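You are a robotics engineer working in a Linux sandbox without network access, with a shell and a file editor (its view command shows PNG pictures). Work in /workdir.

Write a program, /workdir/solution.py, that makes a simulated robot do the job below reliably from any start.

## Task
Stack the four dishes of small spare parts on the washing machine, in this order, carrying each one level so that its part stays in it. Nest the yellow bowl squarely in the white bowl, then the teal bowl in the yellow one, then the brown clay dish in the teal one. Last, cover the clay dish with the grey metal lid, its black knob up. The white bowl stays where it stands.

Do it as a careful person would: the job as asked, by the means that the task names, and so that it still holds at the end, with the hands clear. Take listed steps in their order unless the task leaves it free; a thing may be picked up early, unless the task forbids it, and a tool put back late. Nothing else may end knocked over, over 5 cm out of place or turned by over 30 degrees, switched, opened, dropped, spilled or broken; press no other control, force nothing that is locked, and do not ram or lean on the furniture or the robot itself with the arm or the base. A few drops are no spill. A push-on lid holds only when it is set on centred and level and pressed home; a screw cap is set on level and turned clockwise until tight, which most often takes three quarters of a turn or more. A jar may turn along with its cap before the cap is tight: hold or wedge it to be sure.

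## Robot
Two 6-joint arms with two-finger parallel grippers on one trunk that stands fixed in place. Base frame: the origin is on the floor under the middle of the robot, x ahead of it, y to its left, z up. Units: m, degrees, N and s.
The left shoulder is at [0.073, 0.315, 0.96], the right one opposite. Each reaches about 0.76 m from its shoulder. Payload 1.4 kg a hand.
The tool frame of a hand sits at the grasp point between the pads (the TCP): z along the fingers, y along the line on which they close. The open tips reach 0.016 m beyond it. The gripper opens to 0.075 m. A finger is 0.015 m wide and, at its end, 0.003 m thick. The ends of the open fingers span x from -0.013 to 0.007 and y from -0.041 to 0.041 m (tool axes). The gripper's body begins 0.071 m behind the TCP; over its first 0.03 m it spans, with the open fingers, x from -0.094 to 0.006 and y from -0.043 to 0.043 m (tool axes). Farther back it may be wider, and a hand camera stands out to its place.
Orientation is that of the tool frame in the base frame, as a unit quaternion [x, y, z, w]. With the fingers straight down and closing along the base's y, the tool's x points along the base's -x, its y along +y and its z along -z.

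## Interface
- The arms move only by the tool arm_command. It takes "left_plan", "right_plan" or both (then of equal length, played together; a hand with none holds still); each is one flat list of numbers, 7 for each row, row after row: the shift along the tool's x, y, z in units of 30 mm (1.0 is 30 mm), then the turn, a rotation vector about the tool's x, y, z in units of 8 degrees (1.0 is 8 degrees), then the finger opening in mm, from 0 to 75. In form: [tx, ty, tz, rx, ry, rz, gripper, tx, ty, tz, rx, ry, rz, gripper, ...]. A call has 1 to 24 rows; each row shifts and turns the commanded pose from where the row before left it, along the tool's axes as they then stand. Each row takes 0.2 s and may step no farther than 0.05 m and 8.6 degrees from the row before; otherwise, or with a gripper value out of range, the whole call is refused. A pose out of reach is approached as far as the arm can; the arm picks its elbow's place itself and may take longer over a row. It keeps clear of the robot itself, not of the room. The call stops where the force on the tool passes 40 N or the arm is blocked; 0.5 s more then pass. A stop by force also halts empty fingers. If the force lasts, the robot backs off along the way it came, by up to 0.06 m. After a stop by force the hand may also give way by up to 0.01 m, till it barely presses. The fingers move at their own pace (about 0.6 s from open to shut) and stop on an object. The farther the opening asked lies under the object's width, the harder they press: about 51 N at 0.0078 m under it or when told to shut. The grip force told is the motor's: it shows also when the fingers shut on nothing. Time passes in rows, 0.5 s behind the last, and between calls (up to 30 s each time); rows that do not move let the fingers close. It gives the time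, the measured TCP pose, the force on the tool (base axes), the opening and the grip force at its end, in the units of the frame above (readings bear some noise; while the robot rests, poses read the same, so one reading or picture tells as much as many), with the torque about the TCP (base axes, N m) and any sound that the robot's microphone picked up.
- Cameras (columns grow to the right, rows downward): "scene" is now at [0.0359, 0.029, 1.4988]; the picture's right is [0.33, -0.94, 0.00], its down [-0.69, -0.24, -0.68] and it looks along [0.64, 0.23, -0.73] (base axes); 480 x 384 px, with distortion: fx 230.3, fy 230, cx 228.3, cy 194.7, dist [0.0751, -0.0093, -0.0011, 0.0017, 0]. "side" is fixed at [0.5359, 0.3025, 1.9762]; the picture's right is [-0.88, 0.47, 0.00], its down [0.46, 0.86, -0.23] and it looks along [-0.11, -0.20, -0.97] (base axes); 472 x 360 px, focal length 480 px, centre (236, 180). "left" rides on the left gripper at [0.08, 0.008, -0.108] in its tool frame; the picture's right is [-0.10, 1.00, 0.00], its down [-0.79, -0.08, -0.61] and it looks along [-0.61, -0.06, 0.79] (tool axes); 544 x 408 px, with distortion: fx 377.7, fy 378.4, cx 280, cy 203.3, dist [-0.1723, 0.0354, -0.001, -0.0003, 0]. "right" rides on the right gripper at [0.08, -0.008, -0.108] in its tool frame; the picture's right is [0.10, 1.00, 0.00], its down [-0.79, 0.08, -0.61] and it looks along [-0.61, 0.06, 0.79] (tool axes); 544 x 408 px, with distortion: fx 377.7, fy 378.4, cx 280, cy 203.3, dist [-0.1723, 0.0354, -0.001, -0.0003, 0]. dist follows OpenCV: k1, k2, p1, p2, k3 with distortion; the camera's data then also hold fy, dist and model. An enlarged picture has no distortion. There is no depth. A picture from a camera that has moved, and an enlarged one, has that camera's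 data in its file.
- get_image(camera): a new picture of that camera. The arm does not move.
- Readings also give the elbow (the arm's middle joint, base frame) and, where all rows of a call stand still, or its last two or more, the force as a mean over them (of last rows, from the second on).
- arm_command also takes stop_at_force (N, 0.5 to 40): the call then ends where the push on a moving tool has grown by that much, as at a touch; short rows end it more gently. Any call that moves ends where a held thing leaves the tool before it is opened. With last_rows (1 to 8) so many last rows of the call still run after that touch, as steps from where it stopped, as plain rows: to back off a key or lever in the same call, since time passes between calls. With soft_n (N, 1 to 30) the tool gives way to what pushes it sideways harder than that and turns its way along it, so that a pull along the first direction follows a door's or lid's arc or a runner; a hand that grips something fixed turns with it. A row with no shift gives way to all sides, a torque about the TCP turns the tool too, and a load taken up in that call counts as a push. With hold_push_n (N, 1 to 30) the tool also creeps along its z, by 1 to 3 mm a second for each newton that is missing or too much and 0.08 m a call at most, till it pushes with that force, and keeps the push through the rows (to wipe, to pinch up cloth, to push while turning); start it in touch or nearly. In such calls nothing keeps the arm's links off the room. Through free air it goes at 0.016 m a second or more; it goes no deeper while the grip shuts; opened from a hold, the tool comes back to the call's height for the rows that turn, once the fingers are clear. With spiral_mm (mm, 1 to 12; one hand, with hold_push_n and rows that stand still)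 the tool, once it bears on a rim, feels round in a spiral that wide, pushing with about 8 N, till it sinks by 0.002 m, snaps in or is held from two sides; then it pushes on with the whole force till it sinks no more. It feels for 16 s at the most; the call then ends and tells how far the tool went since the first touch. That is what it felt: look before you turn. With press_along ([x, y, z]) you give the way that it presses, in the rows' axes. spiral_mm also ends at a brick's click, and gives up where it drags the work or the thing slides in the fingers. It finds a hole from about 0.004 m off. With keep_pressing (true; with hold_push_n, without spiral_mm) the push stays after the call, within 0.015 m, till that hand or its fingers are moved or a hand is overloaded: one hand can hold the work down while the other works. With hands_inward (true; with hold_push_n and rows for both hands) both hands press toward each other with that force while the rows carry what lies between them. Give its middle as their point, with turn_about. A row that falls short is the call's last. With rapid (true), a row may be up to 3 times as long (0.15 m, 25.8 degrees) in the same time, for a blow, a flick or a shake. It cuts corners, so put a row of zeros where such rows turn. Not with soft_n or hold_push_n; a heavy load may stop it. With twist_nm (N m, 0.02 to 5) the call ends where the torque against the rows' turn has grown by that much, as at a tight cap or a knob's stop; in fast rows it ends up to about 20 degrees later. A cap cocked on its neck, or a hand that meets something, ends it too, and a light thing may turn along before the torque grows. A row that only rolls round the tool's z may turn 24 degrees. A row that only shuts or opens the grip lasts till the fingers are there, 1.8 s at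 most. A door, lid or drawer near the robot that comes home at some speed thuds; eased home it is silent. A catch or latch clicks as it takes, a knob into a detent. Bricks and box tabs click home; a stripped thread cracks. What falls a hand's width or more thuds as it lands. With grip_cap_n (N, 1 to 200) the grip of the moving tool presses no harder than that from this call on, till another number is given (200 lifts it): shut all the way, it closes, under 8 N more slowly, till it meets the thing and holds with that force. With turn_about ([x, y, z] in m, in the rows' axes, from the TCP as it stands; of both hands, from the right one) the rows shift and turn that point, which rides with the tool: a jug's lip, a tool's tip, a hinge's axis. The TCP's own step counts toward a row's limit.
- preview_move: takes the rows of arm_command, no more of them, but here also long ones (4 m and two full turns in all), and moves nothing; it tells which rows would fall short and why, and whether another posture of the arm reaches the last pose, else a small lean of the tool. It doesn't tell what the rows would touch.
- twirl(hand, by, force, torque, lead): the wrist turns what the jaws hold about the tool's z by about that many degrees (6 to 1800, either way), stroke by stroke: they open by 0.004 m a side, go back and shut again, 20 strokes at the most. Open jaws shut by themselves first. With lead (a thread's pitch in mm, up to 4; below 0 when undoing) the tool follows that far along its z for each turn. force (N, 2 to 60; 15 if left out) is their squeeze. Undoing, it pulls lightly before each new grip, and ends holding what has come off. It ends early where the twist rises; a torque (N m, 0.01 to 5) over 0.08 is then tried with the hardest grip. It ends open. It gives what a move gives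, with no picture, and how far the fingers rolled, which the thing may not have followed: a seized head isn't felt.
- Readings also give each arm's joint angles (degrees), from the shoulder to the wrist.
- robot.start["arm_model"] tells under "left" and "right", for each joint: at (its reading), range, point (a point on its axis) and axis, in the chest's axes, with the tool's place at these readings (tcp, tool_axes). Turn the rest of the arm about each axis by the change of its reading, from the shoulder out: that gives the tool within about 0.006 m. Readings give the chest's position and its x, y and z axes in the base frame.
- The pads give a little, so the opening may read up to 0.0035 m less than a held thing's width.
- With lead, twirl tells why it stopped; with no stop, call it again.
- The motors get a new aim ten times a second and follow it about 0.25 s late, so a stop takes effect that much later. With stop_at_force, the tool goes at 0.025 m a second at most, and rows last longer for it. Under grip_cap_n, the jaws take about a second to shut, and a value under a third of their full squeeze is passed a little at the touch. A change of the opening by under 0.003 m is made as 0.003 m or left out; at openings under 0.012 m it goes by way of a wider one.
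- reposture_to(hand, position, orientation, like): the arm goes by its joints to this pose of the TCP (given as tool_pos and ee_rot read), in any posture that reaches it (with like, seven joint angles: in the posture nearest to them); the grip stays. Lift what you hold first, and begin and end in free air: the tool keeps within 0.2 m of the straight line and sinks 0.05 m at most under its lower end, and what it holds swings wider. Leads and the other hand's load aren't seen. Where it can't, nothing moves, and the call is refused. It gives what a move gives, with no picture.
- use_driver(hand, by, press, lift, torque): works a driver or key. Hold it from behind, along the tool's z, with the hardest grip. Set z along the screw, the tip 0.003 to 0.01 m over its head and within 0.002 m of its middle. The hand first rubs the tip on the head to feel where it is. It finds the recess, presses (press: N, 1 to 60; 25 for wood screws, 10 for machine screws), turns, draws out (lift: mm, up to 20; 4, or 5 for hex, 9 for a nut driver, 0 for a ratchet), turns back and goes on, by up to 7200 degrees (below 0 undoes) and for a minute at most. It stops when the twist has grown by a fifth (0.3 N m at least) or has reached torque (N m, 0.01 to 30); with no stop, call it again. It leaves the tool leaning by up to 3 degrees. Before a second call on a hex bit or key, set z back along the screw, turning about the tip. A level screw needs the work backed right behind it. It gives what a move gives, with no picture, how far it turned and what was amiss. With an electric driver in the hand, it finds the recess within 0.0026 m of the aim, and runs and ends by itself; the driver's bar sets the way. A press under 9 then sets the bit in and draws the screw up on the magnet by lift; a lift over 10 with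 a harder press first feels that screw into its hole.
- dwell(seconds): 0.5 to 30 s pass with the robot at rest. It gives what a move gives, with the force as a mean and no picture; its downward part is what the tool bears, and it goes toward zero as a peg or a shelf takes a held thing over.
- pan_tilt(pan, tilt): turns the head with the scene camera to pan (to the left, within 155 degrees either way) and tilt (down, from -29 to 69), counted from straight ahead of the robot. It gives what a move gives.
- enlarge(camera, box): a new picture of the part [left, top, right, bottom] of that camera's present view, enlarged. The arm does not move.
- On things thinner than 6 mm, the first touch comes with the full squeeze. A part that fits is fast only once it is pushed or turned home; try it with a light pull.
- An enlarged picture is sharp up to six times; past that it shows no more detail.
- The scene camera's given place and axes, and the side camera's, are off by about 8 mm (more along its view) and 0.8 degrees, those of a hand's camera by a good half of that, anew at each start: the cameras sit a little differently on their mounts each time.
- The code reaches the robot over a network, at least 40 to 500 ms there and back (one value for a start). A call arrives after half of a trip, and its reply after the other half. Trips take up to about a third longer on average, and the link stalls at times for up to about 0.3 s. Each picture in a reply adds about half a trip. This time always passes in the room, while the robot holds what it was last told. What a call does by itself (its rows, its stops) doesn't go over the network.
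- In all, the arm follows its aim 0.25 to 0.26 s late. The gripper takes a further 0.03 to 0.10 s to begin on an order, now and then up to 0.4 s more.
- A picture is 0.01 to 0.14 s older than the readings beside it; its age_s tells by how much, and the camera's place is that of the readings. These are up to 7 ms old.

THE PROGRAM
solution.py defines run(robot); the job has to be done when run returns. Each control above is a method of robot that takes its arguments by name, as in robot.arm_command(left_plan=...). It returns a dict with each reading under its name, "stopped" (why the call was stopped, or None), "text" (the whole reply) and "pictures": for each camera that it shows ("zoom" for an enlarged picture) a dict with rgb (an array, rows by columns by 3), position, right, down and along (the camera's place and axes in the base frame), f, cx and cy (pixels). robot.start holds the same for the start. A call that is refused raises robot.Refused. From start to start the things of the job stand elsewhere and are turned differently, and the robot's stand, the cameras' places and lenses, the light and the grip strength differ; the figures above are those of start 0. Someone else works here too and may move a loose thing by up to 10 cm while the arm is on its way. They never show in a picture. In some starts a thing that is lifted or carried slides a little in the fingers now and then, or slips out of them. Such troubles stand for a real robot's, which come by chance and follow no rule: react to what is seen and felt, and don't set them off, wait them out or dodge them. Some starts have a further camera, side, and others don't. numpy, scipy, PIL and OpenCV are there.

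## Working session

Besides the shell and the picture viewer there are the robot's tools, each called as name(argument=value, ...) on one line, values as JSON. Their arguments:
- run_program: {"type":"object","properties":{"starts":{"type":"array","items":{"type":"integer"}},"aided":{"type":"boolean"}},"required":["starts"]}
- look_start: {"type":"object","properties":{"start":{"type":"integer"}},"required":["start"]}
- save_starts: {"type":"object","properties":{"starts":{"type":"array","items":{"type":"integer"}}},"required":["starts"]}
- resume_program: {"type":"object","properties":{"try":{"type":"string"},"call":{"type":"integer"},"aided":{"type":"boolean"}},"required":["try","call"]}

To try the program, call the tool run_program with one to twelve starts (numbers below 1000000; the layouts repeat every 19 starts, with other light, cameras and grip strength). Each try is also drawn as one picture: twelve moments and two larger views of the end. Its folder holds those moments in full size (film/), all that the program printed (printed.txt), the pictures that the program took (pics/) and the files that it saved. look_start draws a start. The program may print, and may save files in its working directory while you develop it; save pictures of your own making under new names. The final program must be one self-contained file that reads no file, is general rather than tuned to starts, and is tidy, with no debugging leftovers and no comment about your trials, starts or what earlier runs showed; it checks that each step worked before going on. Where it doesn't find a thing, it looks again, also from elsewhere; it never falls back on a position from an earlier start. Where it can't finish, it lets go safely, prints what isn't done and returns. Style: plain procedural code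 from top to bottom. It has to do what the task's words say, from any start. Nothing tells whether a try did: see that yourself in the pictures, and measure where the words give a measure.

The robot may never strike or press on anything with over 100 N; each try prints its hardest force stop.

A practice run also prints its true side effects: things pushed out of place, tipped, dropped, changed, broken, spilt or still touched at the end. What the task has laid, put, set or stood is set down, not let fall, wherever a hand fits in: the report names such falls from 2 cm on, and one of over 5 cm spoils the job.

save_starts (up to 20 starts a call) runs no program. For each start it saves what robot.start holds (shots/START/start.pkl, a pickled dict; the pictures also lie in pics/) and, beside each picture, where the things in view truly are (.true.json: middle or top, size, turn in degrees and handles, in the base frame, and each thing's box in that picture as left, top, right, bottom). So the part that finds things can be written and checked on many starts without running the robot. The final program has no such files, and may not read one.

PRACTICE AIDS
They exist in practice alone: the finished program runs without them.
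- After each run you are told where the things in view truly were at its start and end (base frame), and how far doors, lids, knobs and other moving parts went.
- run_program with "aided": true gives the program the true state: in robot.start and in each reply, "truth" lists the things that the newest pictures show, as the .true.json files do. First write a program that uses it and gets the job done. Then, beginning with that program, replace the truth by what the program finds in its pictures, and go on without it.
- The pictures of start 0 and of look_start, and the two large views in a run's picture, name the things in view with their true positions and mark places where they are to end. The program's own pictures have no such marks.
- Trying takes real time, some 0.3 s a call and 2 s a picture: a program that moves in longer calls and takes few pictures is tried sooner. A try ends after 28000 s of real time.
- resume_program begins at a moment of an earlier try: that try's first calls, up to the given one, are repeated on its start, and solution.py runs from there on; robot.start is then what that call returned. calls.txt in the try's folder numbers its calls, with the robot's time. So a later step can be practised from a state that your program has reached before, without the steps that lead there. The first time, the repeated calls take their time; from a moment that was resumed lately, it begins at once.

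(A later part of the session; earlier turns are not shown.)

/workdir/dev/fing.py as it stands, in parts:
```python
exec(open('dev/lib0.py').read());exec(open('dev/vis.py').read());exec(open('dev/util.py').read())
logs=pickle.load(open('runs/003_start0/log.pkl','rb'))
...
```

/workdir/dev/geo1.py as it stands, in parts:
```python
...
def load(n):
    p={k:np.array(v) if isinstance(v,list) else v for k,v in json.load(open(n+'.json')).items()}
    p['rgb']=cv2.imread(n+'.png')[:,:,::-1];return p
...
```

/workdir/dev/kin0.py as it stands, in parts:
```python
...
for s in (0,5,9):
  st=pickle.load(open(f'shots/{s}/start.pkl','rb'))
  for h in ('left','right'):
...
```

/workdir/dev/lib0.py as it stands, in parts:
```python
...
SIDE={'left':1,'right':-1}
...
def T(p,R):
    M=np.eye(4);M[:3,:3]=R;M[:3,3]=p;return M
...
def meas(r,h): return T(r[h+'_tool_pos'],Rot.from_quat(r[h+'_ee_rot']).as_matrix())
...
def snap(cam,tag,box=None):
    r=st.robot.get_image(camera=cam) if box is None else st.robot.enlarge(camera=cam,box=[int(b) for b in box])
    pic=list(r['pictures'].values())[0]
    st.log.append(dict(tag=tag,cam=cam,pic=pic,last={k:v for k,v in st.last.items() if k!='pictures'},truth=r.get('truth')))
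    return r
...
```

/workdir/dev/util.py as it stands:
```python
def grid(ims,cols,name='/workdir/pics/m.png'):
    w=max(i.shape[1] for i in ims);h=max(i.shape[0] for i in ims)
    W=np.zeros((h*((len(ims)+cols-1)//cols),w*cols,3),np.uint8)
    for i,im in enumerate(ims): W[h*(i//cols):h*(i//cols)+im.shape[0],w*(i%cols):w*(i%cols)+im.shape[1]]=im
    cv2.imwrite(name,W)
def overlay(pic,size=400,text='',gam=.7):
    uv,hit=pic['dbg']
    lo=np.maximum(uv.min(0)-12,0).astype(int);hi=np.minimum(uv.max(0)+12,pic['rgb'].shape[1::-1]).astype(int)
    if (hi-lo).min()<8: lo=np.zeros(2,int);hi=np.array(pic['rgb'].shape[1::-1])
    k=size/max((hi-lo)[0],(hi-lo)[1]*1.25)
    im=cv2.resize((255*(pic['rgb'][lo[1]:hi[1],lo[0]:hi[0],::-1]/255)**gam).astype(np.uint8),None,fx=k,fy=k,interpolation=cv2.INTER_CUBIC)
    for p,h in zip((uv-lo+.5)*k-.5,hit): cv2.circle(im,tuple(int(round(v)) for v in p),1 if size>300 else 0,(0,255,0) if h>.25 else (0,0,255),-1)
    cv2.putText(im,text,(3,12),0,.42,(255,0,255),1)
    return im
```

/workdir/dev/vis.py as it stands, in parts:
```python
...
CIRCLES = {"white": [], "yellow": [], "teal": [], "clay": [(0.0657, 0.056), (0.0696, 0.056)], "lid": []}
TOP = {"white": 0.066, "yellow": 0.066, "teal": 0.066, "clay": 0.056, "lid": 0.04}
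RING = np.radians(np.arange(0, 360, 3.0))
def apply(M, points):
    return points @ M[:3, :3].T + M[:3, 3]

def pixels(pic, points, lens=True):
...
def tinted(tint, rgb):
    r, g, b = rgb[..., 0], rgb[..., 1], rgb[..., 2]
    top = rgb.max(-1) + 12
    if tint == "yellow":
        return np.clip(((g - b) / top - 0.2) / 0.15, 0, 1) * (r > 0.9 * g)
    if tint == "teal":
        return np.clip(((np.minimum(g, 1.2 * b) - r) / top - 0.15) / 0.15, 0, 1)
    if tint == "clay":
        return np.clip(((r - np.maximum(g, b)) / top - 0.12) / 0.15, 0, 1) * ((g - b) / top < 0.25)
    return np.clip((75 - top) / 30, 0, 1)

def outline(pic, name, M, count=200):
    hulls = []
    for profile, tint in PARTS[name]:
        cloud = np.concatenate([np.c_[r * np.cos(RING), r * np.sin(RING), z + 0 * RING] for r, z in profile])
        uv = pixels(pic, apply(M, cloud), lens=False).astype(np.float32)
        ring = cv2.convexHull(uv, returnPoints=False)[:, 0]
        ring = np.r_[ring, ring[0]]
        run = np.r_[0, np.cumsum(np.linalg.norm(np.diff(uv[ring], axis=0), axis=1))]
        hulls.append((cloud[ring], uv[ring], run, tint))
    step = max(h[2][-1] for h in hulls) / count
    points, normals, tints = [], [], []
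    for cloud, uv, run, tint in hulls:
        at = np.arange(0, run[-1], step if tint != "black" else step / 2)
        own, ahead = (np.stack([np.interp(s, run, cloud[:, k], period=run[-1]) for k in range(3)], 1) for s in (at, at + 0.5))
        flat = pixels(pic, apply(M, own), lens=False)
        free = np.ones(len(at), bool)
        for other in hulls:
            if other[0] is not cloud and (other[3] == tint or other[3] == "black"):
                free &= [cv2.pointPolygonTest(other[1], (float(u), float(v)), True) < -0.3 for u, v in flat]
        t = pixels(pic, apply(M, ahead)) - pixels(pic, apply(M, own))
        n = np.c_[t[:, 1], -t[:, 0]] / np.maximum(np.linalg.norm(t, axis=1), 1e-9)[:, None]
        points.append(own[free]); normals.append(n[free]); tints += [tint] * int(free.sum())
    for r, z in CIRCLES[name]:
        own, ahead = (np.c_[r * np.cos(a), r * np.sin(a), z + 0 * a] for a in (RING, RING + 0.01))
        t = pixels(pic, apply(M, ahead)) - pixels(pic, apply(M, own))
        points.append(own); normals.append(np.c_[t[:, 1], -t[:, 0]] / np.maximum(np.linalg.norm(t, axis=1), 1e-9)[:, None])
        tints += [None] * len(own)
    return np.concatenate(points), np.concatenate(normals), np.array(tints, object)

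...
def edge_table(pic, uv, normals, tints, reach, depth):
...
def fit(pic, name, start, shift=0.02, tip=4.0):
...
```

```bash
cd /workdir; python3 - <<'E'
s=open('dev/vis.py').read()
s=s.replace('''    if tint == "clay":
        return np.clip(((r - np.maximum(g, b)) / top - 0.12) / 0.15, 0, 1) * ((g - b) / top < 0.25)
    return np.clip((75 - top) / 30, 0, 1)''','''    if tint == "clay":
        return np.clip(((r - np.maximum(g, b)) / top - 0.12) / 0.15, 0, 1) * ((g - b) / top < 0.25)
    return 2.5 * np.log(150 / np.minimum(top, 150))''')
s=s.replace('def outline(pic, name, M, count=200):\n','''def normals_at(pic, M, points, ahead):
    t = pixels(pic, apply(M, ahead)) - pixels(pic, apply(M, points))
    return np.c_[t[:, 1], -t[:, 0]] / np.maximum(np.linalg.norm(t, axis=1), 1e-9)[:, None]

def finger_outline(pic, M):
    points, normals = [], []
    for side in (1, -1):
        corners = FINGER * [1, side, 1]
        for a, b, n in zip(corners, corners[1:], (14, 8, 3, 12, 14)):
            points.append(a + np.outer((np.arange(n) + 0.5) / n, b - a))
            normals.append(normals_at(pic, M, points[-1], points[-1] + 0.01 * side * (b - a)))
    points = np.concatenate(points)
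    return points, np.concatenate(normals), np.full(len(points), "black", object)

def outline(pic, name, M, count=200):
    if name == "fingers":
        return finger_outline(pic, M)
''')
s=s.replace('''        t = pixels(pic, apply(M, ahead)) - pixels(pic, apply(M, own))
        n = np.c_[t[:, 1], -t[:, 0]] / np.maximum(np.linalg.norm(t, axis=1), 1e-9)[:, None]
        points.append(own[free]); normals.append(n[free]);''','''        points.append(own[free]); normals.append(normals_at(pic, M, own, ahead)[free]);''')
s=s.replace('''        t = pixels(pic, apply(M, ahead)) - pixels(pic, apply(M, own))
        points.append(own); normals.append(np.c_[t[:, 1], -t[:, 0]] / np.maximum(np.linalg.norm(t, axis=1), 1e-9)[:, None])''','''        points.append(own); normals.append(normals_at(pic, M, own, ahead))''')
s=s.replace('"lid": 0.04}','"lid": 0.04, "fingers": 0.0}\nFINGER = np.array([(-0.030, 0.0375, -0.016), (-0.007, 0.0375, 0.016), (0.006, 0.0375, 0.016), (0.006, 0.0398, 0.016), (0.006, 0.0432, -0.007), (0.006, 0.0525, -0.031)])')
open('dev/vis.py','w').write(s)
E
cat > dev/fing2.py <<'E'
exec(open('dev/lib0.py').read());exec(open('dev/vis.py').read());exec(open('dev/util.py').read())
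from scipy.optimize import least_squares
V=[]
for s in range(39):
    S0=pickle.load(open(f'shots/{s}/start.pkl','rb'))
    for h in SIDE: V.append((s,h,S0['pictures'][h],meas(S0,h)))
F0=FINGER.copy()
free=[(0,0),(1,0),(1,2),(2,0),(2,2),(3,1),(3,2),(4,1),(4,2),(5,1)]
def setF(y):
    global FINGER
    FINGER=F0.copy()
    for (i,j),v in zip(free,y): FINGER[i,j]+=v
y=np.zeros(len(free))
for it in range(3):
    D=[];res=[]
    for s,h,pic,Mt in V:
        M,q,d=fit(pic,'fingers',Mt,.004,.01);dl=Mt[:3,:3].T@(M[:3,3]-Mt[:3,3]);res.append((s,h,dl*1000,q,d*1000))
        if q>.55:
            P,n,t=outline(pic,'fingers',M);uv=pixels(pic,apply(M,P));sc,ex=edge_table(pic,uv,n,t,3,10);k=sc.argmax(1);i=np.arange(len(k))
            D.append((pic,Mt,dl,uv+n*ex[i,k][:,None],n,sc[i,k]>.4))
    for h in SIDE:
        a=np.array([r[2] for r in res if r[1]==h and r[3]>.55]);print(it,h,len(a),a.mean(0).round(2),a.std(0).round(2))
    print('q',np.percentile([r[3] for r in res],[0,10,50,90]).round(2))
    def f(z):
        setF(z[:len(free)]);ds=z[len(free):].reshape(-1,3);P=finger_outline(D[0][0],D[0][1])[0]
        return np.concatenate([((pixels(pic,apply(Mt,P+d))-e)*n).sum(1)[ok] for (pic,Mt,_,e,n,ok),d in zip(D,ds)]+[ds.ravel()/.0027*.3,ds.mean(0)*3e4,z[:len(free)]*100])
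    r=least_squares(f,np.r_[y,np.concatenate([d[2] for d in D])],loss='soft_l1',f_scale=.5,max_nfev=6,x_scale=.001);y=r.x[:len(free)];setF(y);print(FINGER.round(4).tolist(),np.median(abs(r.fun)))
print([(r[0],r[1],r[2].round(1),round(r[3],2)) for r in res if r[3]<.5])
E
time python3 dev/fing2.py
```

```text
0 left 38 [ 0.62 -0.31 -0.07] [4.34 2.82 3.52]
0 right 38 [ 1.14 -0.48 -0.79] [4.65 2.85 4.71]
q [0.37 0.66 0.8  0.86]
[[-0.0307, 0.0375, -0.016], [-0.0069, 0.0375, 0.0158], [0.0059, 0.0375, 0.0165], [0.006, 0.0398, 0.0152], [0.006, 0.0441, -0.0094], [0.006, 0.0525, -0.031]] 0.2876566364431742
1 left 38 [ 0.6  -0.31 -0.26] [4.34 2.83 3.52]
1 right 39 [ 1.   -0.42 -0.89] [4.65 2.83 4.74]
q [0.34 0.69 0.84 0.89]
[[-0.0308, 0.0375, -0.016], [-0.007, 0.0375, 0.0159], [0.0052, 0.0375, 0.0162], [0.006, 0.0398, 0.0152], [0.006, 0.0445, -0.0111], [0.006, 0.0527, -0.031]] 0.2492397786209123
2 left 38 [ 0.57 -0.31 -0.2 ] [4.35 2.84 3.54]
2 right 39 [ 0.97 -0.41 -0.82] [4.65 2.83 4.75]
q [0.39 0.7  0.87 0.92]
[[-0.0305, 0.0375, -0.016], [-0.0071, 0.0375, 0.0154], [0.0049, 0.0375, 0.016], [0.006, 0.0398, 0.0149], [0.006, 0.0446, -0.0119], [0.006, 0.0526, -0.031]] 0.2512658345590019
[(33, 'left', array([ 8.5, -0.9, -0.9]), np.float64(0.39))]
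real	0m27.640s
user	0m41.249s
sys	0m0.739s
```

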